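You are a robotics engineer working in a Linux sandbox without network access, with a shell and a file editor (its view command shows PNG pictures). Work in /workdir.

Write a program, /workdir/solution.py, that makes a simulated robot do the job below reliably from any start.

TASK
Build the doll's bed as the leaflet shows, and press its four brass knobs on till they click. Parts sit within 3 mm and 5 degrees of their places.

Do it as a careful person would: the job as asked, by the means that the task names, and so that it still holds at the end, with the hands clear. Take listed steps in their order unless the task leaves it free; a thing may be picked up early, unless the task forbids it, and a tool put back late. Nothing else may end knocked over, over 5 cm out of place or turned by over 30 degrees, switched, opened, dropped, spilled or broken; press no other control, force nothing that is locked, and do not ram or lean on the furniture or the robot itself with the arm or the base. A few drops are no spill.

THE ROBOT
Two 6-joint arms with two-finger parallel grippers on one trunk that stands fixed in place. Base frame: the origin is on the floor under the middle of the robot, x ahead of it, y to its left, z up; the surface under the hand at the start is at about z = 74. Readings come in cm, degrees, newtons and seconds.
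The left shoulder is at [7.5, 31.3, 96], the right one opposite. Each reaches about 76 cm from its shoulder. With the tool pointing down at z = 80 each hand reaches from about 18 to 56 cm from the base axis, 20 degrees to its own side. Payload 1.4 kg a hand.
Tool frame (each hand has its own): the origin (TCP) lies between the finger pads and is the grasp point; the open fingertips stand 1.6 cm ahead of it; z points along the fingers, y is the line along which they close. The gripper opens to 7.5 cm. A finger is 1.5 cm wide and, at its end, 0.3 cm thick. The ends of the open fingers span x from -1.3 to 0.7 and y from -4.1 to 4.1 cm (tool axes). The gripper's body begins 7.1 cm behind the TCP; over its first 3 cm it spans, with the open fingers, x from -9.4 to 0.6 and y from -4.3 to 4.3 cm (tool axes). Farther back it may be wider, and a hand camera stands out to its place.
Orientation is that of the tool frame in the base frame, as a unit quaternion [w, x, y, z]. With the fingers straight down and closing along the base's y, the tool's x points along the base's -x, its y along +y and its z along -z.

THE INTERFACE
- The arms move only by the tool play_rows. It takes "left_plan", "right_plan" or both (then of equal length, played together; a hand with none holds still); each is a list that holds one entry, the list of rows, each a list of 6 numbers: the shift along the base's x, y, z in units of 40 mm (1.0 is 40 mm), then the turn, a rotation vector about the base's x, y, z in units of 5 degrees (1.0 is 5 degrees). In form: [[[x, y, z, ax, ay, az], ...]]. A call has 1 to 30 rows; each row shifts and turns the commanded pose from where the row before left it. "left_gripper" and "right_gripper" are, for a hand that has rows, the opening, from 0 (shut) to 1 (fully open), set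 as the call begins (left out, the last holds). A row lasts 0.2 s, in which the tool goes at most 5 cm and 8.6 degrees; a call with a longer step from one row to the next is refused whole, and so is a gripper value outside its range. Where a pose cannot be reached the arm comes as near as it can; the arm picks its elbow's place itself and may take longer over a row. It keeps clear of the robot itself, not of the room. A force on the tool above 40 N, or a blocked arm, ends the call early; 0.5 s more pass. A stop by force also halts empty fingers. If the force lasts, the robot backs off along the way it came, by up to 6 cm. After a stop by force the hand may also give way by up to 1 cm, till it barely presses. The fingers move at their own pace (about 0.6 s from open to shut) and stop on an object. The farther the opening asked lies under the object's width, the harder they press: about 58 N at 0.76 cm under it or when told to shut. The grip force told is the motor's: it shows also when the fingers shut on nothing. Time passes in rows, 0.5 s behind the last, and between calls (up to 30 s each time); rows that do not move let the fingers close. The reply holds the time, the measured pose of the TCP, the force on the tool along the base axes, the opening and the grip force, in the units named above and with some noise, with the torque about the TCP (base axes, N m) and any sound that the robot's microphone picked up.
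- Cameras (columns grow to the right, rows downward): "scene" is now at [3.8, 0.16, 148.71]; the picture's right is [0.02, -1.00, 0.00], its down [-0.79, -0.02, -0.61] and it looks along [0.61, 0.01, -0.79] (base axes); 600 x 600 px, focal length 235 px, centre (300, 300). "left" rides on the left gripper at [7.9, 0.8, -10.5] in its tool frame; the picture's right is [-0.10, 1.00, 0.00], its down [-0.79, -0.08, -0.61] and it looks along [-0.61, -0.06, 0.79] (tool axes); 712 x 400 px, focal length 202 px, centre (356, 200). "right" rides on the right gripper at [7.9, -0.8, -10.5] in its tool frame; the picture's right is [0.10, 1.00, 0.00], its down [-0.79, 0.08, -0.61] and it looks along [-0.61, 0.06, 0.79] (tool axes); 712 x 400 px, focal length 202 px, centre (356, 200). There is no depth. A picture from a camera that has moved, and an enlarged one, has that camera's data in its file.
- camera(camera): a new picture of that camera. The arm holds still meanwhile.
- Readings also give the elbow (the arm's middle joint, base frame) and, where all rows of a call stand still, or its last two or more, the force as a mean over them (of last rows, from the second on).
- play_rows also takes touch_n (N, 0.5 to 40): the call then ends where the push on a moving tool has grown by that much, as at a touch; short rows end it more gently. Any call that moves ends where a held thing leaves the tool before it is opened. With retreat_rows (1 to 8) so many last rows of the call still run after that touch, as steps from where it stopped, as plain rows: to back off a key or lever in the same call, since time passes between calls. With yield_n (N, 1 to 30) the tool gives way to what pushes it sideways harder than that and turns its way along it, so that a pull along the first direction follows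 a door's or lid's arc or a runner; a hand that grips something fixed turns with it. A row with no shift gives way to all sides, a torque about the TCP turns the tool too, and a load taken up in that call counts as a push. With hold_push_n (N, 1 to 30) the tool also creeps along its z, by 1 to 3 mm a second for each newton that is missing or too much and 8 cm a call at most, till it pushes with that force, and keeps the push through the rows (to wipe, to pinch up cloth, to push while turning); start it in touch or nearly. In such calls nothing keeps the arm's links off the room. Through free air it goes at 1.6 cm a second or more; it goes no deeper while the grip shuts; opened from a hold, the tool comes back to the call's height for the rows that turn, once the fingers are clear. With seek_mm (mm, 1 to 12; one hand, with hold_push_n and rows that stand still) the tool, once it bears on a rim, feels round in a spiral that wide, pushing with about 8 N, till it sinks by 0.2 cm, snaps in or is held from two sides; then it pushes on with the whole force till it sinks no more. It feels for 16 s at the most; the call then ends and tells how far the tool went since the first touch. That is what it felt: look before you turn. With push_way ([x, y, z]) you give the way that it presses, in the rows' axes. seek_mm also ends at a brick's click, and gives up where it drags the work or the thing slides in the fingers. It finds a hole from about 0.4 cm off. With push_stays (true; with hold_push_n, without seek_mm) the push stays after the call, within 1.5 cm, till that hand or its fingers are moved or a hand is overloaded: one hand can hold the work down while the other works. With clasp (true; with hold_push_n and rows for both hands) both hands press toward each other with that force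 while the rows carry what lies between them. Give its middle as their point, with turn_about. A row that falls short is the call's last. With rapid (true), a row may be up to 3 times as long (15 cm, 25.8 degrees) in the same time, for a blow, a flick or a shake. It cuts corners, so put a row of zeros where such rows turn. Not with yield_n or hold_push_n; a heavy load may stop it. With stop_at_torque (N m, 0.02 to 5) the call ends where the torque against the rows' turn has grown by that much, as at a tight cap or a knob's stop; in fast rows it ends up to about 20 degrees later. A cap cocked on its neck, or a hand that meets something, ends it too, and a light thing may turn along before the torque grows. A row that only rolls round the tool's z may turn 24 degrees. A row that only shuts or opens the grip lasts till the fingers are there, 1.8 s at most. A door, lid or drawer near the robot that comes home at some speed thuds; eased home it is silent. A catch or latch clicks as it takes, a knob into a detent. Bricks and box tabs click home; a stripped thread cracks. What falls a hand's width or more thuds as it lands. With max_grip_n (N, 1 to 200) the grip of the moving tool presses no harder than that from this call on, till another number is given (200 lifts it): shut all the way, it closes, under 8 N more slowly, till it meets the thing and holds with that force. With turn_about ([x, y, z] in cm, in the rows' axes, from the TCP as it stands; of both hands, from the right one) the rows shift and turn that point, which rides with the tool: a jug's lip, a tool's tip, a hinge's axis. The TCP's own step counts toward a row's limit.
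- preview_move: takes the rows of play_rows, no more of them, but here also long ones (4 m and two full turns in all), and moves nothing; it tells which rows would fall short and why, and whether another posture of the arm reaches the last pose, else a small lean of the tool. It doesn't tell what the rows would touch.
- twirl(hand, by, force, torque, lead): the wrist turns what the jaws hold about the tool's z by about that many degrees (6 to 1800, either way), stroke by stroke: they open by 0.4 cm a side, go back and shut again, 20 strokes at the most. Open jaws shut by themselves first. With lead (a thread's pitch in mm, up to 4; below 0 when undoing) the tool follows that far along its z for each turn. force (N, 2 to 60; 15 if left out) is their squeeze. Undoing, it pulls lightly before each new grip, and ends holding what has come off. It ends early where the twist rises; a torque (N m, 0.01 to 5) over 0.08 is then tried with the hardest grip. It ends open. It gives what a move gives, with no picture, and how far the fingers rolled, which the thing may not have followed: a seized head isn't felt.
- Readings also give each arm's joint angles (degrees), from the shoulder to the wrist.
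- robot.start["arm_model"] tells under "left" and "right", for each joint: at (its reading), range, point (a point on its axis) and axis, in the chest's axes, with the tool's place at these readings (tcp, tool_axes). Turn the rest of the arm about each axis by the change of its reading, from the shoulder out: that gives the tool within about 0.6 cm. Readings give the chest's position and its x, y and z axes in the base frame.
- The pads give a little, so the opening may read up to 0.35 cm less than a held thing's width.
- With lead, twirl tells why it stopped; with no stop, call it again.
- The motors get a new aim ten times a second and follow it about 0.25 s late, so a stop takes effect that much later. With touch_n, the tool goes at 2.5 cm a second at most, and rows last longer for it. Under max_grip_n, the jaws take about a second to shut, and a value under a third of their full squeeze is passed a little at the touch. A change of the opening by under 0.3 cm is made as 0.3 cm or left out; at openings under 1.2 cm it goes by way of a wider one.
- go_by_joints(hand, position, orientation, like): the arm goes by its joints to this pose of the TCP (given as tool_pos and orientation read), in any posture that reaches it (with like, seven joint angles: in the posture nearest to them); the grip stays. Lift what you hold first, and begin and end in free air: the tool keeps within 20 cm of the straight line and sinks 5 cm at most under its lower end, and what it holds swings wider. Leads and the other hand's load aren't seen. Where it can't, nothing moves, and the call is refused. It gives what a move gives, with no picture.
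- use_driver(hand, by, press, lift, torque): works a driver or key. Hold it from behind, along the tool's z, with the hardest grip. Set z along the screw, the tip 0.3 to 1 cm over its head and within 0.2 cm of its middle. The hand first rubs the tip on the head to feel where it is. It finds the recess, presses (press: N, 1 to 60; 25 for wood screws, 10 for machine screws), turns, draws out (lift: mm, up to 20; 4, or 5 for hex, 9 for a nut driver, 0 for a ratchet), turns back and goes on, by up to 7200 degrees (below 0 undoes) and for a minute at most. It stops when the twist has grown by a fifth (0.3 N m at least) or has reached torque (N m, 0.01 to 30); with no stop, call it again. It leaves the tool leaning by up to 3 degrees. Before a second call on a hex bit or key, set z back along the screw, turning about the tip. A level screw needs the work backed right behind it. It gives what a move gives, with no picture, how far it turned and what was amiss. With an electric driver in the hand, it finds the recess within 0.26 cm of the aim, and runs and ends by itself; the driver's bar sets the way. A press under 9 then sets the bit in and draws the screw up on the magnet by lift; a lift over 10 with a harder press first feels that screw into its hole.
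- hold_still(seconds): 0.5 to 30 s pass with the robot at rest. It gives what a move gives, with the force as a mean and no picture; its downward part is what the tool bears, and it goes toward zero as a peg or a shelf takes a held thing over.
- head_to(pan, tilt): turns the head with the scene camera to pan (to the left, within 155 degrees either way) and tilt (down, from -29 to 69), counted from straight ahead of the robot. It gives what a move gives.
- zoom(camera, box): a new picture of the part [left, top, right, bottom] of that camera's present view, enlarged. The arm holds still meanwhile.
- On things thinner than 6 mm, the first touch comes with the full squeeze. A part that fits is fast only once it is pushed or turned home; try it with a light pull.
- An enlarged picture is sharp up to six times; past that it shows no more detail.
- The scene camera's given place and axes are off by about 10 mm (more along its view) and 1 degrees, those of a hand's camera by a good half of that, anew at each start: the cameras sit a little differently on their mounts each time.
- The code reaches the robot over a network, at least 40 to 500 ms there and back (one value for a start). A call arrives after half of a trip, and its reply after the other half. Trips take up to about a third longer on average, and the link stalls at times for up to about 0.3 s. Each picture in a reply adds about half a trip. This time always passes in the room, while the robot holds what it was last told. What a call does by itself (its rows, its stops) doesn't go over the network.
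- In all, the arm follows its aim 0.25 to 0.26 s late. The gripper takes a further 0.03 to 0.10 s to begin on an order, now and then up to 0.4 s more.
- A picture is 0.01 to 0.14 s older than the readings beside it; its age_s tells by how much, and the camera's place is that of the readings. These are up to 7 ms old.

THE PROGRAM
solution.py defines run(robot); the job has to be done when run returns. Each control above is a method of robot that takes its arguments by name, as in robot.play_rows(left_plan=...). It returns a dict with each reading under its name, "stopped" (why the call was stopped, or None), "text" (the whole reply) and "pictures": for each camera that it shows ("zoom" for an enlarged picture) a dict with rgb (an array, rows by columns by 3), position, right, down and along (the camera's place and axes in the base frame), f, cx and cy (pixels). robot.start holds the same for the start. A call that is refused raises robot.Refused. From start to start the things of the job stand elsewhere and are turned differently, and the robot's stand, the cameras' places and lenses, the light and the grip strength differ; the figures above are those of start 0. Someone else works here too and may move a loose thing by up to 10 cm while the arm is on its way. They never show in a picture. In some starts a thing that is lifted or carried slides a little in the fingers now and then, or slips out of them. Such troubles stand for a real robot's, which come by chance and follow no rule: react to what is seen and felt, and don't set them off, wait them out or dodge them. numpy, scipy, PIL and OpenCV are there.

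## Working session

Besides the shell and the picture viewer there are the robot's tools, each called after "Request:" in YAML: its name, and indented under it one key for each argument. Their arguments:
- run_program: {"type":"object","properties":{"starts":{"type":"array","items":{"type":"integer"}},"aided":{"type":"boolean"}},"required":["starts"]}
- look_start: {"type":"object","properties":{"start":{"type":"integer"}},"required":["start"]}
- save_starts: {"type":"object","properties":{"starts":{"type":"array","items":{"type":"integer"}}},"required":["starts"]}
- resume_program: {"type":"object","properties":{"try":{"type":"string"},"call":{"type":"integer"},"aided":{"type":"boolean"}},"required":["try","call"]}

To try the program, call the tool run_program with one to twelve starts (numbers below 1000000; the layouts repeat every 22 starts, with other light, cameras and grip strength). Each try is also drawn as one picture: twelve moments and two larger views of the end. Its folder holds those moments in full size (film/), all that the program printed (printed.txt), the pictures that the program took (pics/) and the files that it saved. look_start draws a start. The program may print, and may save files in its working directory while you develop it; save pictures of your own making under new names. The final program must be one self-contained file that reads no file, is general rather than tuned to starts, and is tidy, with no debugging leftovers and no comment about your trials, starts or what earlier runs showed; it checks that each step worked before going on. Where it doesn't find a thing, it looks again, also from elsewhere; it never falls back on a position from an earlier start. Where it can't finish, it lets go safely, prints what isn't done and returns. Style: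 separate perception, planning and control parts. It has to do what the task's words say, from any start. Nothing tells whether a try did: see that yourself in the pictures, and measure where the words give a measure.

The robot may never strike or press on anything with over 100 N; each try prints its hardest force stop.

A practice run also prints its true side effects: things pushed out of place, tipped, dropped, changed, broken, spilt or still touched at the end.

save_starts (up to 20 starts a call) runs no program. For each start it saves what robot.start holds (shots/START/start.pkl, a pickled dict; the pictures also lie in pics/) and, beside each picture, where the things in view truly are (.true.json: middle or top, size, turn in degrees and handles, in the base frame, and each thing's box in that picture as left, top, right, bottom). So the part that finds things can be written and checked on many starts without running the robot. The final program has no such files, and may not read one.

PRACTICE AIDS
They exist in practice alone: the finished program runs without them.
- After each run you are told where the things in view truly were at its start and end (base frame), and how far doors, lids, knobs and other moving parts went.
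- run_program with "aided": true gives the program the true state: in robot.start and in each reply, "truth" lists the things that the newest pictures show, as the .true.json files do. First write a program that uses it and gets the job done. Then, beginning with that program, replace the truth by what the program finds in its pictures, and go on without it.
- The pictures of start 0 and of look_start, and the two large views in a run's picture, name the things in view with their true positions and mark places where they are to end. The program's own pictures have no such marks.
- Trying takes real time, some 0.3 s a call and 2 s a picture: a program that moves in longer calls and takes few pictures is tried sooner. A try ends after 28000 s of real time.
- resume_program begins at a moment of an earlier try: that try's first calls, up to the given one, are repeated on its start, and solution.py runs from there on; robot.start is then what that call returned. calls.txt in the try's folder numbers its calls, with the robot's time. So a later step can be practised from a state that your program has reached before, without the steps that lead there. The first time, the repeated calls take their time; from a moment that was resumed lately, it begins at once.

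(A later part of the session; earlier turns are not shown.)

```bash
cd /workdir; cat src/d_find.py
```

```text
# ======================================================================================
# Perception: finding the board and the loose parts
# ======================================================================================

def camera_pose(picture):
    u, _, vt = np.linalg.svd(np.c_[picture["right"], picture["down"], picture["along"]])
    return Pose(picture["position"], u @ vt)


def ramp(value, low, high):
    return np.clip((value - low) / (high - low), 0, 1)


def green_view(picture, camera):
    """A view that shows only what is green."""
    red, green, blue = np.moveaxis(View(picture, camera).smooth, 2, 0)
    shade = 60 + 120 * ramp(green - red, -0.08, 0.04) * (green > blue - 0.1)
    return View({**picture, "rgb": np.dstack([shade] * 3).astype(np.uint8)}, camera)


def guess_board(green, level):
    """Where a rectangle of the board's size covers the most green."""
    xs, ys = np.arange(10, 105, 0.5), np.arange(-95, 95, 0.5)
    grid = np.stack(np.broadcast_arrays(xs[:, None], ys, level), -1)
    felt = cv2.remap(green.rgb[..., 0], green.project(grid)[0].astype(np.float32), None, cv2.INTER_LINEAR)
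    felt = ramp(felt.astype(np.float32), 60, 180)
    span = np.arange(-52, 52.1, 0.5)
    offsets = np.stack(np.broadcast_arrays(span[:, None], span, 0), -1)
    guesses = []
    for yaw in np.arange(-30, 30.1, 1.5):
        outside = np.max(np.abs(offsets @ rot(EZ, yaw))[..., :2] - BOARD_HALF, -1)
        kernel = (outside < 0) - 2.0 * ((outside > 0) & (outside < 3))
        score = cv2.filter2D(felt, -1, kernel, borderType=cv2.BORDER_CONSTANT)
        i, j = np.unravel_index(score.argmax(), score.shape)
        guesses.append((score[i, j], flat_pose(xs[i], ys[j], level, yaw)))
    return max(guesses, key=first)[1]


def mosaic(pictures, camera):
    """One view made of enlargements of the same camera, the first of them at the back."""
    f = max(picture["f"] for picture in pictures[1:])
    spans = [(np.array([(0, 0), picture["rgb"].shape[1::-1]]) - (picture["cx"], picture["cy"]))
             * f / picture["f"] for picture in pictures]
    low, high = np.min(spans[1:], (0, 1)), np.max(spans[1:], (0, 1))
    size = np.ceil(high - low).astype(int)
    rgb = np.zeros((size[1], size[0], 3), np.uint8)
    for picture, span in zip(pictures, spans):
        scale = f / picture["f"]
        warp = np.c_[scale * np.eye(2), span[0] - low + (scale - 1) / 2]
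        cv2.warpAffine(picture["rgb"], warp, tuple(size), rgb, cv2.INTER_LINEAR, cv2.BORDER_TRANSPARENT)
    return View({"rgb": rgb, "f": f, "cx": -low[0], "cy": -low[1]}, camera)


class Part(Frame):
    """A thing of the job, with the uncertainty of its pose in its parent's axes."""

    def __init__(self, kind, pose):
        super().__init__(pose, None, SOLIDS[kind])
        self.kind, self.family, self.slot = kind, family(kind), None
        self.set_loose(pose)

    def set_loose(self, pose, leeway=1.0):
        """Takes the part as lying by itself at a pose."""
        self.place(pose)
        self.doubt = on_table(0.12, 7 / self.solid.radius) * leeway

    @property
    def middle(self):
        return self.pose(self.solid.centre)

    def corners(self, margin=0.0):
        return self.pose(self.solid.box(margin))


def floor_at(board, x, y, inset=0.0):
    """Height of what lies under places: the felt, or the table beside it."""
    local = board.pose.inv(np.stack(np.broadcast_arrays(x, y, 0.0), -1))
    return board.pose.p[2] - BOARD_THICK * np.any(np.abs(local[..., :2]) > BOARD_HALF - inset, -1)


def on_edge(kind, pose, board):
    """Whether a part lies across the board's edge, where it may tilt."""
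    return kind in ("slat", "rail", "knob") and np.ptp(floor_at(board, *pose(SOLIDS[kind].box())[:, :2].T)) > 0


def bedded(kind, pose, board):
    """The pose near this one in which a slat or rail lies lowest on the board's edge and the table."""
    solid = SOLIDS[kind]
    level = resting(kind, rot(EZ, pose.yaw) @ rot(EX, nearest_roll(kind, pose)), *pose(solid.centre)[:2], 0)
    points, middle = level(solid.points[::5]), level(solid.centre)
    rows, sunk = np.c_[points[:, :2] - middle[:2], np.ones(len(points))], floor_at(board, *points[:, :2].T) - points[:, 2]
    *slope, rise = optimize.linprog(EZ, -rows, -sunk, bounds=[(-0.4, 0.4), (-0.4, 0.4), (None, None)]).x
    return level.turned(swing(EZ, unit(EZ - (*slope, 0))), middle).shifted(EZ * rise)


def grounded(pose, board, camera):
    """The pose along a camera's line of sight in which a knob by the board's edge rests on something."""
    shifts = np.arange(-1.6, 1.6, 0.04)[:, None, None] * unit(pose.p - camera.pose.p)
    x, y, z = np.moveaxis(pose(SOLIDS["knob"].corners) + shifts, 2, 0)
    touching = np.any(z < floor_at(board, x, y, inset=0.3) + 0.02, 1)
    return pose.shifted(shifts[touching.argmax(), 0] * touching.any())


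def flat_on_pads(local):
    """The nearest pose, in the tool frame, in which a plate lies flat between the pads."""
    normal = local.R[:, 1] * np.sign(local.R[1, 1])
    R = swing(normal, EY)
    return Pose(R @ local.p * (1, 0, 1), R @ local.R)


def looseness(kind, pose, tilting=False):
    """How a resting part may differ from a rough guess."""
    if kind == "knob":
        tilt = 12 if tilting or pose.tilt > 120 else 3
        return freedom((0.4, 0.4, 0.3 * tilting), (tilt, tilt, 15))
    turn = np.radians(45 / SOLIDS[kind].radius)
    along = np.diag([1.1, 0.5, 0.4 * tilting, 0.05 * tilting, 0.6 * turn * tilting, turn])
    return np.kron(np.eye(2), rot(EZ, pose.yaw)) @ along[:, along.any(0)]


class Finder:
    """Finds parts in one view: by colour and contrast first, then by fitting their edges."""

    NEUTRAL = 0.4
    SURE = 0.66

    def __init__(self, view, board, known, felt):
        self.view, self.board, self.known = view, board, list(known)
        self.colour = view.blurred(1.5)
        self.hidden = view.cover(self.known)
        red, green, blue = np.moveaxis(self.colour - felt.astype(np.float32), 2, 0)
        warm, yellow = red - green, green - blue
        self.materials = {"wood": ramp(warm, 0.16, 0.28) * ramp(warm, 0.85, 0.7),
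                          "paint": ramp(green, 0.1, 0.35) * ramp(warm, 0.36, 0.27),
                          "heart": cv2.dilate(ramp(warm, 0.6, 0.8), np.ones((7, 7))),
                          "brass": ramp(yellow - 0.6 * warm, 0.08, 0.28) * ramp(warm, 0.1, 0.2)}

    def _at(self, image, points):
        pixels, depth = self.view.project(points)
        u, v = (np.clip(pixels[..., a] + 0.5, 0, self.view.size[a] - 1).astype(int) for a in (0, 1))
        inside = (depth > 1) & (u > 0) & (v > 0) & (u < self.view.size[0] - 1) & (v < self.view.size[1] - 1)
        return image[v, u], inside & (self.hidden[v, u] == 0)

    def _rest(self, kind, R, x, y):
        in_holder = family(kind) == "panel" and R[2, 2] > 0.7
        return resting(kind, R, x, y, floor_at(self.board, x, y) + HOLDER_FLOOR * in_holder)

    @staticmethod
    def _probes(kind):
        """Points in a part, each with its material, and the line and girth that it has there."""
        if kind == "knob":
            return [(np.zeros(3), "brass", axis, np.full(3, 0.75))
                    for axis in (EX, EY, unit(EX + EY), unit(EX - EY))]
        if family(kind) == "panel":
            shoulder, _, tip = PANELS[kind]
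            return [(EZ * (tip + 1.7), "heart", None, None)] + [
                (np.array([x, 0, z]), "paint", None, None)
                for x in (-6.5, 6.5, -3, 3) for z in (shoulder - 0.6, shoulder - 2)]
        probes = []
        for low, high in SOLIDS[kind].bulk:
            half, axis = (high - low) / 2, np.eye(3)[np.argmax(high - low)]
            for share in (0, -0.85, 0.85, -0.45, 0.45) if half.max() > 3 else ():
                probes.append(((low + high) / 2 + share * half * axis, "paint" if kind == "slat" else "wood",
                               axis, half * (1 - axis)))
        return sorted(probes, key=lambda probe: abs(probe[0][0]))

    def proposals(self, kind, roll, places):
        """Poses of a part that lies in this way over one of the places, the likeliest first."""
        solid, probes = SOLIDS[kind], self._probes(kind)
        period = 360 if family(kind) in ("end", "panel") and roll else 180
        yaws = np.linspace(0, period, 1 if kind == "knob" else int(solid.high[0] * period / 32), endpoint=False)
        R = spin(2, yaws) @ rot(EX, roll)
        lying = self._rest(kind, rot(EX, roll), *self.board.pose.p[:2])
        height = lying(solid.centre)[2] - self.board.pose.p[2]
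        middles = np.c_[places, floor_at(self.board, *places.T) + height]
        if roll == 0 or period == 180:
            like, shown = self._at(self.materials[probes[0][1]], middles + R[0] @ (probes[0][0] - solid.centre))
            middles = middles[(like > 0.3) | ~shown & self.view.shows(middles)]
        spot, turn = np.mgrid[:len(middles), :len(yaws)].reshape(2, -1)
        score = np.zeros(len(spot))
        for k, (point, material, axis, girth) in enumerate(probes):
            inner = middles[spot] + (R @ (point - solid.centre))[turn]
            like, shown = self._at(self.materials[material], inner)
            if axis is not None:
                across = unit(cross((R @ axis)[turn], inner - self.view.camera.pose.p))
                reach = np.abs(np.einsum("na,nab->nb", across, R[turn])) @ girth + 0.7
                colour, stands_out = self._at(self.colour, inner)[0], 0
                for side in (-1, 1):
                    beside, free = self._at(self.colour, inner + side * across * reach[:, None])
                    contrast = ramp(np.linalg.norm(beside - colour, axis=1), 0.08, 0.4)
                    stands_out = stands_out + np.where(free, contrast, 0.7) / 2
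                like = like * stands_out ** 2
            score += np.where(shown, like, self.NEUTRAL)
            keep = score > 0.07 + 0.38 * k
            spot, turn, score = spot[keep], turn[keep], score[keep]
        if kind in BARS:
            for beyond in (-1.2, -2.4, 1.2, 2.4):
                ends = middles[spot] + R[turn, :, 0] * (np.sign(beyond) * solid.high[0] + beyond)
                like, shown = self._at(self.materials[probes[0][1]], ends)
                score -= np.where(shown, like, self.NEUTRAL) * 0.25
        while len(score):
            best = np.argmax(score)
            yield self._rest(kind, R[turn[best]], *middles[spot[best], :2])
            near = np.linalg.norm(middles[spot] - middles[spot[best]], axis=1) < 2.0
            keep = ~(near & (np.abs(wrap(yaws[turn] - yaws[turn[best]], period)) < 15))
            spot, turn, score = spot[keep], turn[keep], score[keep]

    def overlap(self, pose):
        """How well a knob's outline covers the brass about it."""
        pieces = [self.view.project(pose(piece))[0] for piece in SOLIDS["knob"].pieces]
        reach = 2.1 * self.view.f / self.view.project(pose.p)[1]
        corner, scale = self.view.project(pose.p)[0] - reach, 24 / reach
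        warp = np.c_[scale * np.eye(2), -scale * corner]
        brass, hidden = (cv2.warpAffine(image, warp, (48, 48)) for image in (self.materials["brass"], self.hidden))
        brass = ndimage.binary_fill_holes(cv2.morphologyEx(brass, cv2.MORPH_CLOSE, np.ones((5, 5))) > 0.4)
        drawn = np.zeros((48, 48), np.uint8)
        for pixels in pieces:
            cv2.fillConvexPoly(drawn, cv2.convexHull(((pixels - corner) * scale * 16).astype(np.int32)), 1, shift=4)
        drawn, seen = drawn > 0, hidden == 0
        return np.sum(drawn & brass & seen) / (np.sum((drawn | brass) & seen) + 10)

    def weigh(self, kind, pose, search=True):
        """Fits a part from a rough guess; returns its merit and its pose."""
        body, tilting = Frame(pose, None, SOLIDS[kind]), on_edge(kind, pose, self.board)
        fit = Fit([self.view], [body], {body: looseness(kind, pose, tilting)}, self.known, 4 if kind == "knob" else 8)
        starts = [fit.x]
        if search:
            fit.search(tries=700, most=120)
            starts.append(fit.x)
        fit.refine_best(starts, (6, 3))
        merit, pose = fit.quality() - 0.004 * fit.x @ fit.x, body.pose
        if kind == "knob":
            pose = grounded(pose, self.board, self.view.camera) if tilting else pose
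            return 0.35 * merit + 0.65 * self.overlap(pose), pose
        if tilting and merit > 0.5:
            body.local = bedded(kind, pose, self.board)
            fit = Fit([self.view], [body], {body: looseness(kind, pose)}, self.known, 8).refine((8, 5, 3))
            pose = body.pose if fit.quality() > merit - 0.12 else pose
        return merit, pose

    @staticmethod
    def _likelihood(weighed):
        """A bar's merit, less a little if it lies on its side, and more if on its back."""
        merit, pose = weighed
        return merit - 0.06 * (pose.tilt / 180) ** 2

    def identify(self, kind, pose):
        """Tries each way in which the part could lie at about this pose; returns the best."""
        x, y, _ = middle = pose(SOLIDS[kind].centre)
        if kind in BARS:
            guesses = [self._rest(kind, rot(EZ, pose.yaw) @ rot(EX, roll), x, y) for roll in ROLLS[kind]]
            best = max((self.weigh(kind, guess) for guess in guesses), key=self._likelihood)
            slides = np.arange(0.5, 3.1 if kind == "rail" else 1.6, 0.5)
            slid = [self.weigh(kind, best[1] @ Pose(EX * along), False) for along in np.r_[slides, -slides]]
            return max([best] + slid, key=first)
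        if kind != "knob":
            return self.weigh(kind, pose)
        middle = self._brass_middle(middle)
        guesses, floor = [], self._floor_under_knob(middle)
        for roll, step in zip(ROLLS[kind], (20, 360, 120)):
            for yaw in range(0, 360, step):
                guess = resting(kind, rot(EZ, yaw) @ rot(EX, roll), x, y, floor)
                spot = self.view.on_level(middle, guess(KNOB_BULK)[2])
                guesses.append(guess.shifted(spot - guess(KNOB_BULK)))
        guesses.sort(key=lambda guess: -self.overlap(guess))
        return max((self.weigh(kind, guess, False) for guess in guesses[:8]), key=first)

    def _brass_middle(self, point):
        """The pixel in the middle of the patch of brass near a point."""
        pixel, depth = self.view.project(point)
        disc = np.mgrid[-10:11, -10:11].reshape(2, -1).T / 10
        disc = disc[np.sum(disc ** 2, 1) <= 1] * 2.0 * self.view.f / depth
        for _ in range(3):
            brass = cv2.remap(self.materials["brass"], (pixel + disc)[None].astype(np.float32), None,
                              cv2.INTER_LINEAR)[0]
            pixel = pixel + brass @ disc / (brass.sum() + 1)
        return pixel

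    def _floor_under_knob(self, pixel):
        """The level on which a knob that shows at a pixel can lie: the felt, or the table clear of the board."""
        levels = self.board.pose.p[2] - np.array([0, BOARD_THICK])
        spots = self.board.pose.inv([self.view.on_level(pixel, level + 1.1) for level in levels])
        return levels[int(np.sum(np.max(np.abs(spots[:, :2]) - BOARD_HALF, 1)) > 1)]

    def collides(self, kind, pose):
        """Whether a part at this pose would share its room with a known one, or be that one at another depth."""
        balls, middle = SOLIDS[kind].balls, pose(SOLIDS[kind].centre)
        sight = middle - self.view.camera.pose.p

        def shares(other):
            rise = other.middle[2] - middle[2]
            shift = sight * rise / sight[2] if other.kind == kind and abs(rise) < 1.6 else 0
            return np.mean(box_gaps(pose(balls[:, :3]) + shift, [other]) < 0.3 * balls[:, 3]) > 0.2

        return any(shares(other) for other in self.known if isinstance(other, Part))

    def find(self, kind, count, places, rolls=None, patience=6):
        """Up to `count` parts of a kind over the places; they join the known bodies."""
        found = []
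        for roll in rolls or ROLLS[family(kind)][:1]:
            misses = 0
            for pose in self.proposals(kind, roll, places):
                if len(found) == count or misses > patience:
                    break
                if self.collides(kind, pose):
                    continue
                merit, pose = self.identify(kind, pose) if kind == "knob" else self.weigh(kind, pose)
                if merit > 0.35 and kind in BARS:
                    merit, pose = max((merit, pose), self.identify(kind, pose), key=first)
                if merit > self.SURE and not self.collides(kind, pose):
                    found.append(Part(kind, pose))
                    self.known.append(found[-1])
                    self.hidden |= self.view.cover(found[-1:])
                else:
                    misses += 1
        return found


def felt_colour(view, board):
    """The felt's log colour in a view, by which the other colours are judged."""
    spots = board.pose(np.mgrid[-16:17:2, -42:43:2, 0:1].reshape(3, -1).T)
    u, v = view.project(spots[view.shows(spots)])[0].astype(int).T
    colours = view.blurred(1.5)[v, u]
    return np.median(colours[np.argsort(colours[:, 0] - colours[:, 1])[:len(colours) // 2 + 1]], 0)
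```

```bash
cd /workdir; cat src/e_world.py
```

```text
# ======================================================================================
# Perception: the model of the world, kept up to date by looks
# ======================================================================================

class ArmModel:
    """Where one arm, its fingers and its camera truly stand."""

    def __init__(self, drive, picture):
        self.drive, self.side, self.linkage = drive, drive.side, drive.linkage
        self.calibration = Calibration(self.linkage)
        self.tool = Frame(self.linkage.pose(drive.q))
        self.camera = Frame(self.tool.pose.inv @ camera_pose(picture), self.tool)
        self.fingers = {s: Frame(Pose(), self.tool, solid) for s, solid in FINGER_SOLIDS.items()}
        self.links = {k: Frame(Pose(), None, solid) for k, solid in LINK_SCREENS.items()}
        self.bodies = [*self.fingers.values(), *self.links.values(),
                       *(Frame(Pose(), self.fingers[s], solid) for s, solid in FINGER_FEET.items()),
                       Frame(Pose(), self.tool, PALM), Frame(Pose(), self.tool, CAMERA_MOUNT)]
        self.update()

    def update(self):
        self.q, self.opening = self.drive.q, self.drive.reading("width")
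        places, axes = self.calibration.chain(self.q)
        self.tool.local = Pose(places[-1], axes[-1])
        for k, link in self.links.items():
            link.local = Pose(places[k], axes[k])
        for side, finger in self.fingers.items():
            finger.local = Pose((0, side * self.opening / 2, 0))

    def fit_camera(self, pictures):
        """Finds how the camera sits on the hand from the open fingers in its pictures."""
        views = [View(picture, self.camera) for picture in pictures]
        fit = Fit(views, self.fingers.values(), {self.camera: freedom(0.6, 0.4)}, spacing=5)
        fit.search()
        fit.refine((5, 3, 2))


class World:
    """The board, the parts, the arms and the cameras. Places count from the board as first seen."""

    BOARD_LEVEL = 74.9
    WORK_AREA = box(-25, 23, -56, 62, -1, 5)
    BED_ROOM = box(-10, 10, -16, 16, 0, 14)
    POOR, FAIR = 0.35, 0.68

    def __init__(self, link, drives):
        self.link = link
        self.start_pictures = link.readings["pictures"]
        self.arms = [ArmModel(drive, self.start_pictures[drive.side]) for drive in drives]
        self.scene = Frame(camera_pose(self.start_pictures["scene"]))
        cameras = {"scene": self.scene, **{arm.side: arm.camera for arm in self.arms}}
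        self.wide = {name: View(self.start_pictures[name], camera) for name, camera in cameras.items()}
        self.board = Frame(Pose(), None, SOLIDS["board"])
        self.bed = Frame(Pose())
        self.parts, self.holder, self.felt = [], None, {}

    def update(self):
        for arm in self.arms:
            arm.update()

    @property
    def things(self):
        return self.parts + [self.holder] * (self.holder is not None)

    @property
    def screens(self):
        return [body for arm in self.arms for body in arm.bodies]

    def loose(self, kind=None):
        return [part for part in self.parts if part.slot is None and kind in (None, part.kind)]

    def missing(self, kind):
        return COUNTS[kind] - sum(part.kind == kind for part in self.parts)

    def off_felt(self, part):
        return bool(part.corners()[:, 2].min() < self.BOARD_LEVEL - 0.5)

    def held(self, body):
        return any(body.rides_on(arm.tool) for arm in self.arms)

    def forget(self, part):
        self.parts.remove(part)
        if part.slot:
            part.slot.part = None

    # ---- pictures ---------------------------------------------------------------------

    def _window(self, name, points, most):
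        """The part of a camera's picture that holds these points; None where it is most of it."""
        wide = self.wide[name]
        points = points[wide.shows(points, -60)]
        if not len(points):
            return None
        pixels = np.clip(wide.project(points)[0], 0, wide.size)
        half = max(np.max(np.ptp(pixels, axis=0) / wide.size), 1 / most) * wide.size / 2
        middle = np.clip((pixels.min(0) + pixels.max(0)) / 2, half, wide.size - half)
        return np.r_[middle - half, middle + half] if half[0] < 0.4 * wide.size[0] else None

    def scene_view(self, points):
        return View(self.link.picture("scene", self._window("scene", points, 6)), self.scene)

    def hand_view(self, arm, points=np.zeros((0, 3))):
        self.update()
        return View(self.link.picture(arm.side, self._window(arm.side, points, 3.5)), arm.camera)

    def overview(self, wide):
        """The whole work area, put together from enlargements of the scene camera."""
        strips = [self.board.pose(box(-25, 23, y, y + 43, -1, 5)) for y in (-57, -19, 19)]
        return mosaic([wide] + [self.link.picture("scene", self._window("scene", strip, 6)) for strip in strips],
                      self.scene)

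    # ---- finding ----------------------------------------------------------------------

    def first_survey(self):
        """Finds the board, fits the scene camera to it, and finds the parts."""
        wide = self.link.picture("scene")
        green = green_view(wide, self.scene)
        self.board.local = guess_board(green, self.BOARD_LEVEL)
        free = {self.board: on_table(1.5, 1.5), self.scene: freedom((0, 0, 1.2), 1.0)}
        fit = Fit([green], [Frame(Pose(), self.board, SOLIDS["felt"])], free)
        fit.search()
        fit.refine((4, 3))
        view = self.overview(wide)
        if Fit([view], [self.board], free).refine((8, 5, 3)).quality() < 0.5:
            return False
        self.find_missing(view)
        for end in self.loose("tall end"):
            end.local = nearest_twin(end.kind, end.pose, self.board.pose)
        free = {thing: thing.doubt for thing in self.things}
        Fit([view], self.things + [self.board], {**free, self.scene: freedom(0.3, 0.2)}, self.screens).refine()
        return True

    def survey(self):
        """Checks everything in an overview, and looks for the parts that aren't where they were."""
        view = self.overview(self.link.picture("scene"))
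        self._follow_board(view)
        for end in [part for part in self.parts if part.slot and part.family == "end"]:
            self._follow_end(end, view)
        for part in self._strays(self.fit([view], {self.bed: on_table(0.1, 0.3)}), 10):
            self.forget(part)
        self.find_missing(view, every_way=True)

    def _follow_board(self, view):
        """If the board has slid, so has what lies on it."""
        self.update()
        before = self.board.pose
        fit = Fit([view], [self.board], {self.board: on_table(0.5, 0.7)}, self.things + self.screens)
        fit.search()
        if fit.refine().quality() < 0.5 or max(before.gap_to(self.board.pose)) < 0.2:
            fit.undo()
        for frame in self.things + [self.bed]:
            if frame.parent is None and floor_at(self.board, *frame.pose.p[:2]) == self.BOARD_LEVEL:
                frame.local = self.board.pose @ before.inv @ frame.local

    def _follow_end(self, end, view):
        """Looks for an end of the bed ever farther from where it stood; if it is gone, forgets it."""
        bodies, screens = [part for part in self.parts if part.rides_on(end)], self.things + self.screens
        as_known = Fit([view], bodies, {end: end.doubt}, screens).refine()
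        as_known.undo()
        if as_known.seen(end) < 40 or as_known.quality(end) > 0.7:
            return
        for shift, turn in ((0.4, 1.5), (1.5, 5), (4, 12)):
            fit = Fit([view], bodies, {end: on_table(shift, turn)}, screens)
            fit.search()
            if fit.refine().quality(end) > 0.7:
                return
            fit.undo()
        if as_known.quality(end) < 0.3:
            self.forget(end)

    def _strays(self, fit, points):
        """The loose parts that should show in a fit's views but don't."""
        return [part for part in self.loose()
                if part.parent is None and fit.seen(part) >= points and fit.quality(part) < self.POOR]

    def _finder(self, view):
        if view.camera not in self.felt:
            self.felt[view.camera] = felt_colour(view, self.board)
        return Finder(view, self.board, self.things + self.screens, self.felt[view.camera])

    def find_missing(self, view, every_way=False):
        """Looks through one view for the parts whose places aren't known."""
        self.update()
        finder = self._finder(view)
        if not any(map(self.missing, COUNTS)) and self.holder:
            return
        low, high = self.WORK_AREA[0], self.WORK_AREA[-1]
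        places = self.board.pose(np.mgrid[low[0]:high[0]:0.55, low[1]:high[1]:0.55, 0:1].reshape(3, -1).T)
        places = places[view.shows(places, -20)][:, :2]
        for usual in (True, False) if every_way else (True,):
            for kind in filter(self.missing, COUNTS):
                rolls = ROLLS[family(kind)][:1] if usual else ROLLS[family(kind)][1:2]
                if usual or kind != "knob":
                    self.parts += finder.find(kind, self.missing(kind), places, rolls)
        panels = [part.pose for part in self.loose() if part.family == "panel" and part.pose.tilt < 20]
        if self.holder is None and len(panels) == 2:
            middle = (panels[0].p + panels[1].p) / 2
            self.holder = Part("holder", flat_pose(*middle[:2], self.board.pose.p[2], panels[0].yaw))

    # ---- tracking ---------------------------------------------------------------------

    def _overlay(self, views, things, free, arms, suspects, leeway=1):
        """Searches for each hand, then for each suspect, and refines all together."""
        free = {**free, **{arm.tool: arm.calibration.doubt(arm.q) * leeway for arm in arms}}
        fit = Fit(views, things + [self.board], free, self.things + self.screens)
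        for arm in arms:
            fit.search_for(arm.tool, [body for body in fit.bodies if not self.held(body)],
                           [view for view in views if view.camera is arm.camera])
        starts = [fit.x.copy()]
        for frame in suspects:
            fit.search_for(frame, [thing for thing in things if thing.rides_on(frame)])
            starts.append(fit.x.copy())
        return fit.refine_best(starts, (7, 4, 3))

    def fit(self, views, suspects=None):
        """Fits the model to new views, and teaches the arms' calibrations by it.

        `suspects` are frames that may be off by more than usual. The bed keeps its shape
        unless it is one of them, and a loose thing keeps its place unless it fits well.
        """
        self.update()
        suspects = suspects or {}
        for part in self.parts:
            if part.slot and part.family != "end" and not self.held(part):
                part.place(nearest_twin(part.kind, part.slot.pose, part.pose), part.parent)
        arms = [arm for arm in self.arms if any(view.camera is arm.camera for view in views)]
        things = [thing for thing in self.things if thing in suspects or not self.held(thing) and any(
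            view.shows(thing.pose(thing.solid.balls[:, :3])).any() for view in views)]
        free = {thing: thing.doubt for thing in things if thing.slot is None or self.bed in suspects}
        free.update({self.bed: on_table(0.1, 0.3), self.scene: freedom(0.06, 0.04), **suspects})
        plates = {part: part.local for part in suspects if self.held(part) and part.family == "panel"}
        for plate in plates:
            plate.local = flat_on_pads(plate.local)
        scene, fit = self.scene.local, self._overlay(views, things, free, arms, suspects)
        if arms and fit.quality() < self.FAIR:
            found = fit.x
            fit.undo()
            wider = self._overlay(views, things, free, arms, suspects, leeway=3)
            if wider.quality() > max(fit.quality() + 0.08, 0.55):
                fit = wider
            else:
                fit.set(found)
        for plate, known in plates.items():
            fit.try_tilts(plate, known)
        if fit.quality() < self.POOR:
            fit.undo()
        else:
            for arm in arms:
                arm.calibration.learn(arm.q, arm.tool.pose, fit.spread(arm.tool))
        for thing in things:
            if thing.slot is None and thing not in suspects and fit.quality(thing) < self.FAIR:
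                thing.local = fit.start[thing]
        self.scene.local = scene
        self.update()
        return fit

    def look(self, arm, suspects=None):
        """Fits the model to a hand's picture, and has a survey settle what doesn't fit."""
        view = self.hand_view(arm)
        if self._strays(self.fit([view], suspects), 30):
            self.survey()
        return view

    def study(self, arm, focus, suspects=None):
        """Looks closely at points of the bed: from the hand, the head, and the other hand if it keeps watch."""
        views = [self.hand_view(arm), self.scene_view(np.vstack([focus, self.bed.pose(self.BED_ROOM)]))]
        for other in self.arms:
            about = (focus[:, None] + box(-1, 1, -1, 1, -1, 1) * (2 if other is arm else 5)).reshape(-1, 3)
            if (self._window(arm.side, about, 3.5) is not None if other is arm
                    else self.wide[other.side].shows(focus, 20).all()):
                views.append(self.hand_view(other, about))
        return self.fit(views, {self.bed: on_table(0.2, 0.6), **(suspects or {})})

    def inspect(self, part, arm):
        """Looks from a hand how a loose part lies; returns whether it is still there."""
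        about = part.corners(2.5)
        self.parts.remove(part)
        views = [self.hand_view(arm)]
        self.fit(views)
        views += [self.hand_view(arm, about)] if part.kind == "knob" else []
        finder = self._finder(views[-1])
        as_known, afresh = finder.weigh(part.kind, part.pose), finder.identify(part.kind, part.pose)
        merit, pose = afresh if afresh[0] > as_known[0] + 0.04 * (part.kind != "knob") else as_known
        if merit < 0.5:
            self.find_missing(views[0])
            return False
        part.local, tilting = pose, on_edge(part.kind, pose, self.board)
        views += [self.scene_view(about)] if tilting else []
        Fit(views, [part], {part: looseness(part.kind, pose, tilting)}, self.things + self.screens, 5).refine((7, 4, 3))
        part.set_loose(grounded(part.pose, self.board, arm.camera) if tilting and part.kind == "knob" else part.pose)
        self.parts.append(part)
        return True

    def slippage(self, part, fit):
        """Where a held bar fits badly, looks for it all along its length; returns how far off it was."""
        if fit.quality(part) > 0.77:
            return 0.0
        views, found, rivals = fit.views + [self.scene_view(part.corners(6))], part.local, []
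        for along in np.arange(-7, 8) * 0.12 * part.solid.high[0]:
            part.local = found @ Pose(EX * along)
            rival = Fit(views, [part], {part: part.doubt * (2 if along else 0.2)}, self.things + self.screens)
            rival.search(tries=900)
            rivals.append((rival.refine().quality() + 0.06 * (along == 0) - 0.004 * abs(along), part.local))
        part.local = max(rivals, key=first)[1]
        return found.gap_to(part.local)[0]

    def find_in_hand(self, part, arm):
        """Looks how a part that has shifted in the fingers is held now."""
        views, before, rivals = [self.hand_view(arm), self.scene_view(part.corners(6))], part.local, []
        for leeway in (2, 4, 8):
            part.local = before
            rival = Fit(views, [part], {part: freedom(0.3, 3) * leeway}, self.things + self.screens)
            rival.search(tries=3000)
            rivals.append((rival.refine().quality() - 0.01 * leeway, part.local))
        part.local = max(rivals, key=first)[1]

    def confirm(self, part, slot, arm):
        """Looks whether a part that was let go sits in its slot; if so, it joins the bed."""
        on_end = part.family in ("panel", "knob")
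        part.place(part.pose, slot.supports[0].part if on_end else self.bed)
        part.slot = slot.part = None
        tilt = 6 if part.kind == "knob" else np.degrees(0.7 / part.solid.radius)
        leeway = on_table(0.3, 2) if part.family == "end" else freedom((0.15, 0.15, 0.5), (tilt, tilt, tilt / 3))
        dragged = {support.part: on_table(0.15, 1) for support in slot.supports if part.kind == "rail"}
        fit = self.study(arm, part.corners(), {part: leeway, **dragged})
        quality, stances = fit.quality(part), slot.stances(part.pose)
        if len(stances) > 1 or not slot.holds(part.pose) and part.family != "end":
            rivals = []
            for pose in [part.pose] + stances:
                part.place(pose, part.parent)
                rival = Fit(fit.views, [part], {part: leeway * 0.15}, self.things + self.screens).refine((4, 3))
                rivals.append((rival.quality() + 0.08 * (pose in stances), part.local))
            quality, part.local = max(rivals, key=first)
        if quality < 0.6 or not slot.holds(part.pose):
            part.set_loose(part.pose)
            return False
        part.place(nearest_twin(part.kind, part.pose, slot.pose), part.parent)
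        part.slot, slot.part = slot, part
        part.doubt = on_table(0.1, 0.35) if part.family == "end" else freedom(0.06, np.degrees(0.05 / part.solid.radius))
        return True
```

```bash
cd /workdir; cat src/f_grasps.py
```

```text
# ======================================================================================
# Planning: grasps, and the places of the parts in the bed
# ======================================================================================

class Grasp:
    """The tool's pose in a part's frame, and the part's width between the fingers.

    In a rough grasp the tool comes to another pose, `approach`, and the part turns as it is gripped.
    """

    def __init__(self, local, width, cost, approach=None, span=None):
        self.local, self.width, self.cost, self.rough = local, width, cost, approach is not None
        self.approach, self.span = approach or local, span or width


def leaning(lean, yaw=0):
    """Tool axes that point down; a lean above zero lowers the camera's side."""
    return rot(EZ, yaw) @ rot(EY, 180 - lean)


def pinch(point, R, pad=(-0.3, 0, 0.5)):
    """The tool pose that brings a spot between the pads to a point."""
    return Pose(point - R @ pad, R)


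def bar_grasps(section, alongs, leans, foot, reach, yaws=(0,)):
    """Grasps from above on a bar along x; the fingers end `foot` over its underside."""
    y0, y1, z0 = section
    for along, lean, yaw in itertools.product(alongs, leans, yaws):
        tool = pinch(np.array([along, (y0 + y1) / 2, 0]), leaning(lean, yaw), (-0.2, 0, 0.9))
        z, front, back = FINGER_CUTS[:3, :3].T
        lowest = tool(np.c_[np.r_[front, back], np.zeros(6), np.r_[z, z]])[:, 2].min()
        yield Grasp(tool.shifted(EZ * (z0 + foot - lowest)), y1 - y0, (lean / 45) ** 2 + (along / reach) ** 2)


def knob_grasps(pad, cost):
    """Grasps across a knob's ball from all round, `pad` ahead of the tool's origin."""
    return [Grasp(pinch(np.zeros(3), leaning(lean), (-0.1, 0, pad)), 2.2, cost + 0.3 * (lean / 90) ** 2)
            for lean in range(-180, 180, 15)]


def grasps_of(kind, roll=0, foot=None):
    """The grasps on a part; for slats and rails, those from the side that lies on top."""
    solid, leans = SOLIDS[kind], (-30, -15, 0, 15, 30, 42)
    if kind in BARS:
        lying = Pose(R=rot(EX, roll))
        corners = lying(solid.corners)
        section = corners[:, 1].min(), corners[:, 1].max(), corners[:, 2].min()
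        alongs = (0, -2, 2, -3.6, 3.6) if kind == "slat" else (0, -2.4, 2.4, -5, 5, -7.2, 7.2)
        foot = foot or (0.8 if np.ptp(corners[:, 2]) > 1.8 else 0.35)
        upright = bar_grasps(section, alongs, leans, foot, solid.high[0] / 2, (0, 180) if roll % 180 else (0,))
        return [Grasp(lying.inv @ grasp.local, grasp.width, grasp.cost) for grasp in upright]
    if kind == "knob":
        return knob_grasps(1.0, 0)
    if family(kind) == "panel":
        shoulder, top, _ = PANELS[kind]
        return [Grasp(pinch(np.array([x, 0, shoulder + (top - shoulder) * np.sqrt(1 - (x / ARCH_HALF) ** 2) - 1.0]),
                            leaning(lean)), 0.6, (lean / 60) ** 2 + (x / 6) ** 2)
                for x in (0, -2, 2, -4, 4) for lean in (-45, -30, -15, 0, 15, 30, 42, 52, 62, 72, 82)]
    post = np.array([-8.5, 0, POST_TOP[kind.split()[0]] - 1.4])
    return [*bar_grasps((-0.6, 0.6, BAR_BOTTOM), (0, 2.5), leans, 1.4, 6),
            *(Grasp(pinch(post, leaning(lean, yaw)), 2.2, 1 + (lean / 45) ** 2)
              for yaw in (0, 90, 180, 270) for lean in (-60, -45, -30, -15, 0, 15, 30, 45, 60))]


def rough_grasps(kind, roll):
    """Grasps askew or shallow, for parts that lie too far off or too close to something for a square one."""
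    grasps = []
    if kind == "knob":
        grasps += knob_grasps(1.3, 2)
        for twist, half, lean, pad in itertools.product(range(30, 151, 30), (0, 180), (-15, 0, 15, 30), (1.05, 1.3)):
            tool = pinch(KNOB_BULK / 2, leaning(90) @ rot(EZ, twist + half) @ rot(EY, -lean), (-0.1, 0, pad))
            grasps.append(Grasp(tool, 2.8, 3 + (lean / 45) ** 2 + 8 * (pad - 1.05), tool, 3.2))
    elif kind in BARS:
        grasps += [Grasp(grasp.local, grasp.width, 2 + 3 * grasp.cost)
                   for grasp in grasps_of(kind, roll, BOARD_THICK + 0.25)]
        up = rot(EX, roll)[2]
        for grasp, (twist, slant) in itertools.product(grasps_of(kind, roll), (
                (0, 10), (0, -10), (0, 20), (0, -20), (20, 0), (-20, 0), (35, 0), (-35, 0), (35, 10), (-35, 10),
                (35, -10), (-35, -10))):
            tool = grasp.local.turned(rot(up, twist) @ rot(EX, slant), grasp.local((-0.2, 0, 0.9)))
            span = grasp.width + abs(twist) / 14
            grasps.append(Grasp(grasp.local, grasp.width, grasp.cost + 1 + abs(twist) / 12 + abs(slant) / 6,
                                tool.shifted(up * abs(slant) * span * 0.006), span))
    return grasps


def pressing_grasps():
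    """Deep grasps on an upright knob; at a slight lean the push goes through the wrist."""
    return [Grasp(pinch(np.zeros(3), leaning(lean), (-0.3, 0, 0.7)), 2.2, ((lean - 10) / 12) ** 2)
            for lean in (0, 5, 10, 15, 20, 27, 35)]


def shunting_grasps(hitch):
    """Sets of grasps about the top of a rail's tooth, the most useful set first.

    The fingertips stand beside the rail near the hitch to push across, and in the slats' slots to push along.
    """
    leans, teeth = (-30, -15, 0, 15, 30, 42), np.array([-0.5, 0.5]) * SLAT_PITCH
    for share in (3, 1) if hitch and hitch.axis else ():
        upright = bar_grasps((-0.6, 0.6, SLOT_FLOOR), [share * teeth[hitch.joint]], leans, -0.4, 9, (0, 180))
        yield [Grasp(grasp.local.turned(rot(EX, slant), EZ * SLOT_FLOOR), grasp.width + abs(slant) / 80,
                     grasp.cost + abs(slant) / 12) for grasp in upright for slant in (0, -10, 10, -20, 20)]
    yield list(bar_grasps((-TOOTH / 2, TOOTH / 2, SLOT_FLOOR), teeth, leans[:-1], 0.2, 9, (90, 270)))


def symmetries(kind):
    """Turns under which a part looks the same, each with a cost; the tall end best keeps its facing."""
    return [(Pose(R=rot(EZ, yaw)), 4.0 * (kind == "tall end" and yaw > 0))
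            for yaw in range(0, 360, 15 if kind == "knob" else 180)]


def nearest_twin(kind, pose, to):
    """The pose among a part's symmetric ones that is turned least from another."""
    if kind == "knob":
        return Pose(pose.p, swing(to.R[:, 2], pose.R[:, 2]) @ to.R)
    return min((pose @ turn for turn, _ in symmetries(kind)), key=lambda twin: twin.gap_to(to)[1])


def spanning(a, b):
    """The level pose midway between two points, with x from the first to the second."""
    return flat_pose(*(a + b) / 2, np.degrees(np.arctan2(b[1] - a[1], b[0] - a[0])))


# Heights over its seat at which a part could first touch the bed, and at which it enters its joint.
TOP = {"tall end": 0.0, "short end": 0.0, "rail": 3.0, "slat": 1.2, "knob": PEG_HEIGHT,
       "tall panel": POST_TOP["tall"] - PANEL_Z, "short panel": POST_TOP["short"] - PANEL_Z}
ENTRY = {**TOP, "rail": 2.8, "slat": 0.6}
HOVER = {kind: height + 2.2 for kind, height in TOP.items()}

# How far the corners of a part that counts as seated may be off, along its axes.
SEATED = {"tall end": (1.0, 1.0, 0.3), "short end": (0.8, 0.3, 0.3), "rail": (0.3, 0.35, 0.35),
          "slat": (0.3, 0.3, 0.35), "knob": (0.4, 0.4, 0.55), **dict.fromkeys(PANELS, (0.4, 0.45, 0.4))}


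def key_points(*rows):
    """Rows of a point and its tolerances along the same axes; a point off the middle has a twin."""
    rows = np.array([(*point, *tolerance) for point, tolerance in rows], float)
    return np.vstack([rows, (rows * (-1, -1, 1, 1, 1, 1))[rows[:, :2].any(1)]])


# What counts in lining up: the points that meet the joint, and one above them for the tilt.
FINGER_KEYS = key_points(((0, 1.5, 0.8), (0.2, 0.16, 0.18)), ((0, 0, -8), (0.6, 0.4, 9)))
JOINT_KEYS = {"tall end": key_points(((RAIL_X, 0, 0), (0.3, 0.08, 0.12)), ((0, 0, 7), (9, 0.2, 9))),
              "short end": key_points(((RAIL_X, 0, 0), (0.07, 0.06, 0.12)), ((0, 0, 7), (9, 0.15, 9))),
              "rail": key_points(((END_SPACING / 2, 0, 0), (0.09, 0.1, 0.17)), ((0, 0, 3), (9, 0.15, 9))),
              "slat": key_points(((5.1, 0, 0), (0.11, 0.1, 0.2)), ((0, 0, 3), (9, 0.17, 9))),
              "knob": key_points(((0, 0, -KNOB_MIDDLE), (0.05, 0.05, 0.17)), ((0, 0, 3), (0.25, 0.25, 9))),
              **{kind: key_points(((7.8, 0, 0), (0.1, 0.04, 0.18)), ((0, 0, 10), (9, 0.3, 9))) for kind in PANELS}}


def joint_points(kind, pose):
    """The points at which a part at this pose meets its joint."""
    keys = JOINT_KEYS[kind]
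    return pose(keys[keys[:, 5] < 1, :3])


class Slot:
    """One place in the bed: a point of the part that carries it, or the span between those of two."""

    def __init__(self, name, kind, supports, offset):
        self.name, self.kind, self.supports, self.offset = name, kind, supports, offset
        self.part = None
        self.top, self.entry, self.hover = TOP[kind], ENTRY[kind], HOVER[kind]

    @property
    def actual(self):
        return self.pose if self.part is None else self.part.pose

    @property
    def bearings(self):
        return [support.actual @ self.offset for support in self.supports] or [self.offset]

    @property
    def pose(self):
        bearings = self.bearings
        return bearings[0] if len(bearings) == 1 else spanning(*(bearing.p for bearing in bearings))

    @property
    def gate(self):
        """The pose on its way down at which the part enters its joint."""
        return self.pose.shifted(EZ * self.entry)

    def gap_to(self, pose):
        return nearest_twin(self.kind, self.pose, pose).gap_to(pose)

    def vacate(self):
        part, self.part = self.part, None
        part.slot = None
        part.set_loose(part.pose)

    def stances(self, pose):
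        """The ways in which a part that was let go at about this pose may rest here."""
        return [nearest_twin(self.kind, self.pose, pose)]

    def guides(self, pose):
        """Whether a part at this pose lies in the slot, but has yet to be slid home."""
        return False

    def holds(self, pose):
        """Whether a part at this pose sits in the slot."""
        seat, corners = nearest_twin(self.kind, self.pose, pose), SOLIDS[self.kind].box()
        return bool(np.all(np.abs((pose(corners) - seat(corners)) @ seat.R) < SEATED[self.kind]))


Hitch = collections.namedtuple("Hitch", "joint axis side")


class RailSlot(Slot):
    """A rail may ride on an end's bar, till it is shunted along or across to where their notches meet."""

    RIDE = NOTCH_FLOOR - RAIL_Z

    def __init__(self, *arguments):
        super().__init__(*arguments)
        self.shunts = collections.Counter()

    @property
    def gate(self):
        """The rail aims at the short end, which is the lighter one to take along to the right spacing."""
        return Pose(self.bearings[0].p, self.pose.R) @ Pose((END_SPACING / 2, 0, self.entry))

    def upright(self, pose):
        """A rail's pose with the seat's facing, and turned about its teeth till it has no roll."""
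        pose = nearest_twin(self.kind, pose, self.pose)
        return pose.turned(swing(pose.R[:, 1], unit(cross(EZ, pose.R[:, 0]))), pose(EZ * SLOT_FLOOR))

    def _offsets(self, pose):
        """How far a rail's joints with the short and the tall end are from their seats."""
        joints = joint_points(self.kind, self.upright(pose))[::-1]
        return (joints - [bearing.p for bearing in self.bearings]) @ self.pose.R

    def stances(self, pose):
        offsets, stances = self._offsets(pose), [Pose()]
        for rides in np.array([(0, 1), (1, 0), (1, 1)]):
            short, tall = np.c_[np.full(2, offsets[:, 0].mean()), rides * offsets[:, 1], rides * self.RIDE]
            stances.append(Pose((short + tall) / 2, swing(EX, unit(tall - short + EX * END_SPACING))))
        return [nearest_twin(self.kind, self.pose @ stance, pose) for stance in stances]

    def guides(self, pose):
        return pose.tilt < 30 and bool(np.all(np.abs(self._offsets(pose) - EZ * self.RIDE / 2) < (2.5, 1.0, 1.2)))

    def hitch(self, pose, axes=(0, 1)):
        """How a rail is most likely off on the first bar that it rides on, or None; bevels guide it across."""
        wedged = abs(pose.R[2, 1]) > 0.12
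        for joint, offset in enumerate(self._offsets(pose)):
            if offset[2] > (0.5 if wedged else self.RIDE - 0.35):
                return max((Hitch(joint, axis, side) for axis in axes for side in (-1, 1)),
                           key=lambda way: way.side * offset[way.axis] - 0.08 * way.axis - 0.15 * self.shunts[way])
        return None

    def shunt(self, pose, hitch):
        """The shift that takes a rail from a hitch to a little past its seat; counts as a try."""
        self.shunts[hitch] += 1
        off = hitch.side * self._offsets(pose)[hitch.joint, hitch.axis]
        return -hitch.side * np.clip(off + 0.3, 0.3, 0.6) * self.pose.R[:, hitch.axis]


def skew(slot):
    """How far the part in a slot stands to one side of it."""
    return slot.pose.inv(slot.part.pose.p)[0]


def level_with_slot(part):
    """Where a part of the bed that was shifted comes down again."""
    return flat_pose(*part.pose.p[:2], part.slot.pose.p[2], part.pose.yaw)


class HolderSlot(Slot):
    """The place in the holder from which a panel was taken."""

    def __init__(self, kind, holder, origin):
        taken = holder.pose.inv @ origin
        seat = Pose((0, np.sign(taken.p[1]) * HOLDER_SLOT_Y, HOLDER_FLOOR))
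        super().__init__("holder", kind, [], nearest_twin(kind, seat, taken))
        self.holder = holder
        self.top = self.entry = holder.solid.high[2] - HOLDER_FLOOR
        self.hover = self.top + 2.2

    @property
    def bearings(self):
        return [self.holder.pose @ self.offset]


def bed_slots(site):
    """The slots in the leaflet's order, for a bed about a site whose y points to the tall end."""
    tall = Slot("tall end", "tall end", [], site @ Pose(EY * END_SPACING / 2))
    short = Slot("short end", "short end", [tall], Pose(-EY * END_SPACING))
    ends = {"tall": tall, "short": short}
    rails = [RailSlot(f"{side} rail", "rail", [short, tall], Pose((x, 0, RAIL_Z)))
             for side, x in (("far", RAIL_X), ("near", -RAIL_X))]
    slats = [Slot(f"slat {k + 3}", "slat", rails[::-1], Pose((k * SLAT_PITCH, 0, SLAT_Z - RAIL_Z)))
             for k in (2, -2, 1, -1, 0)]
    panels = [Slot(f"{name} panel", f"{name} panel", [end], Pose(EZ * PANEL_Z)) for name, end in ends.items()]
    knobs = [Slot(f"{side} knob of the {name} end", "knob", [end], Pose((x, 0, POST_TOP[name] + KNOB_MIDDLE)))
             for side, x in (("far", PEG_X), ("near", -PEG_X)) for name, end in ends.items()]
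    return [tall, short] + rails + slats + panels + knobs
```

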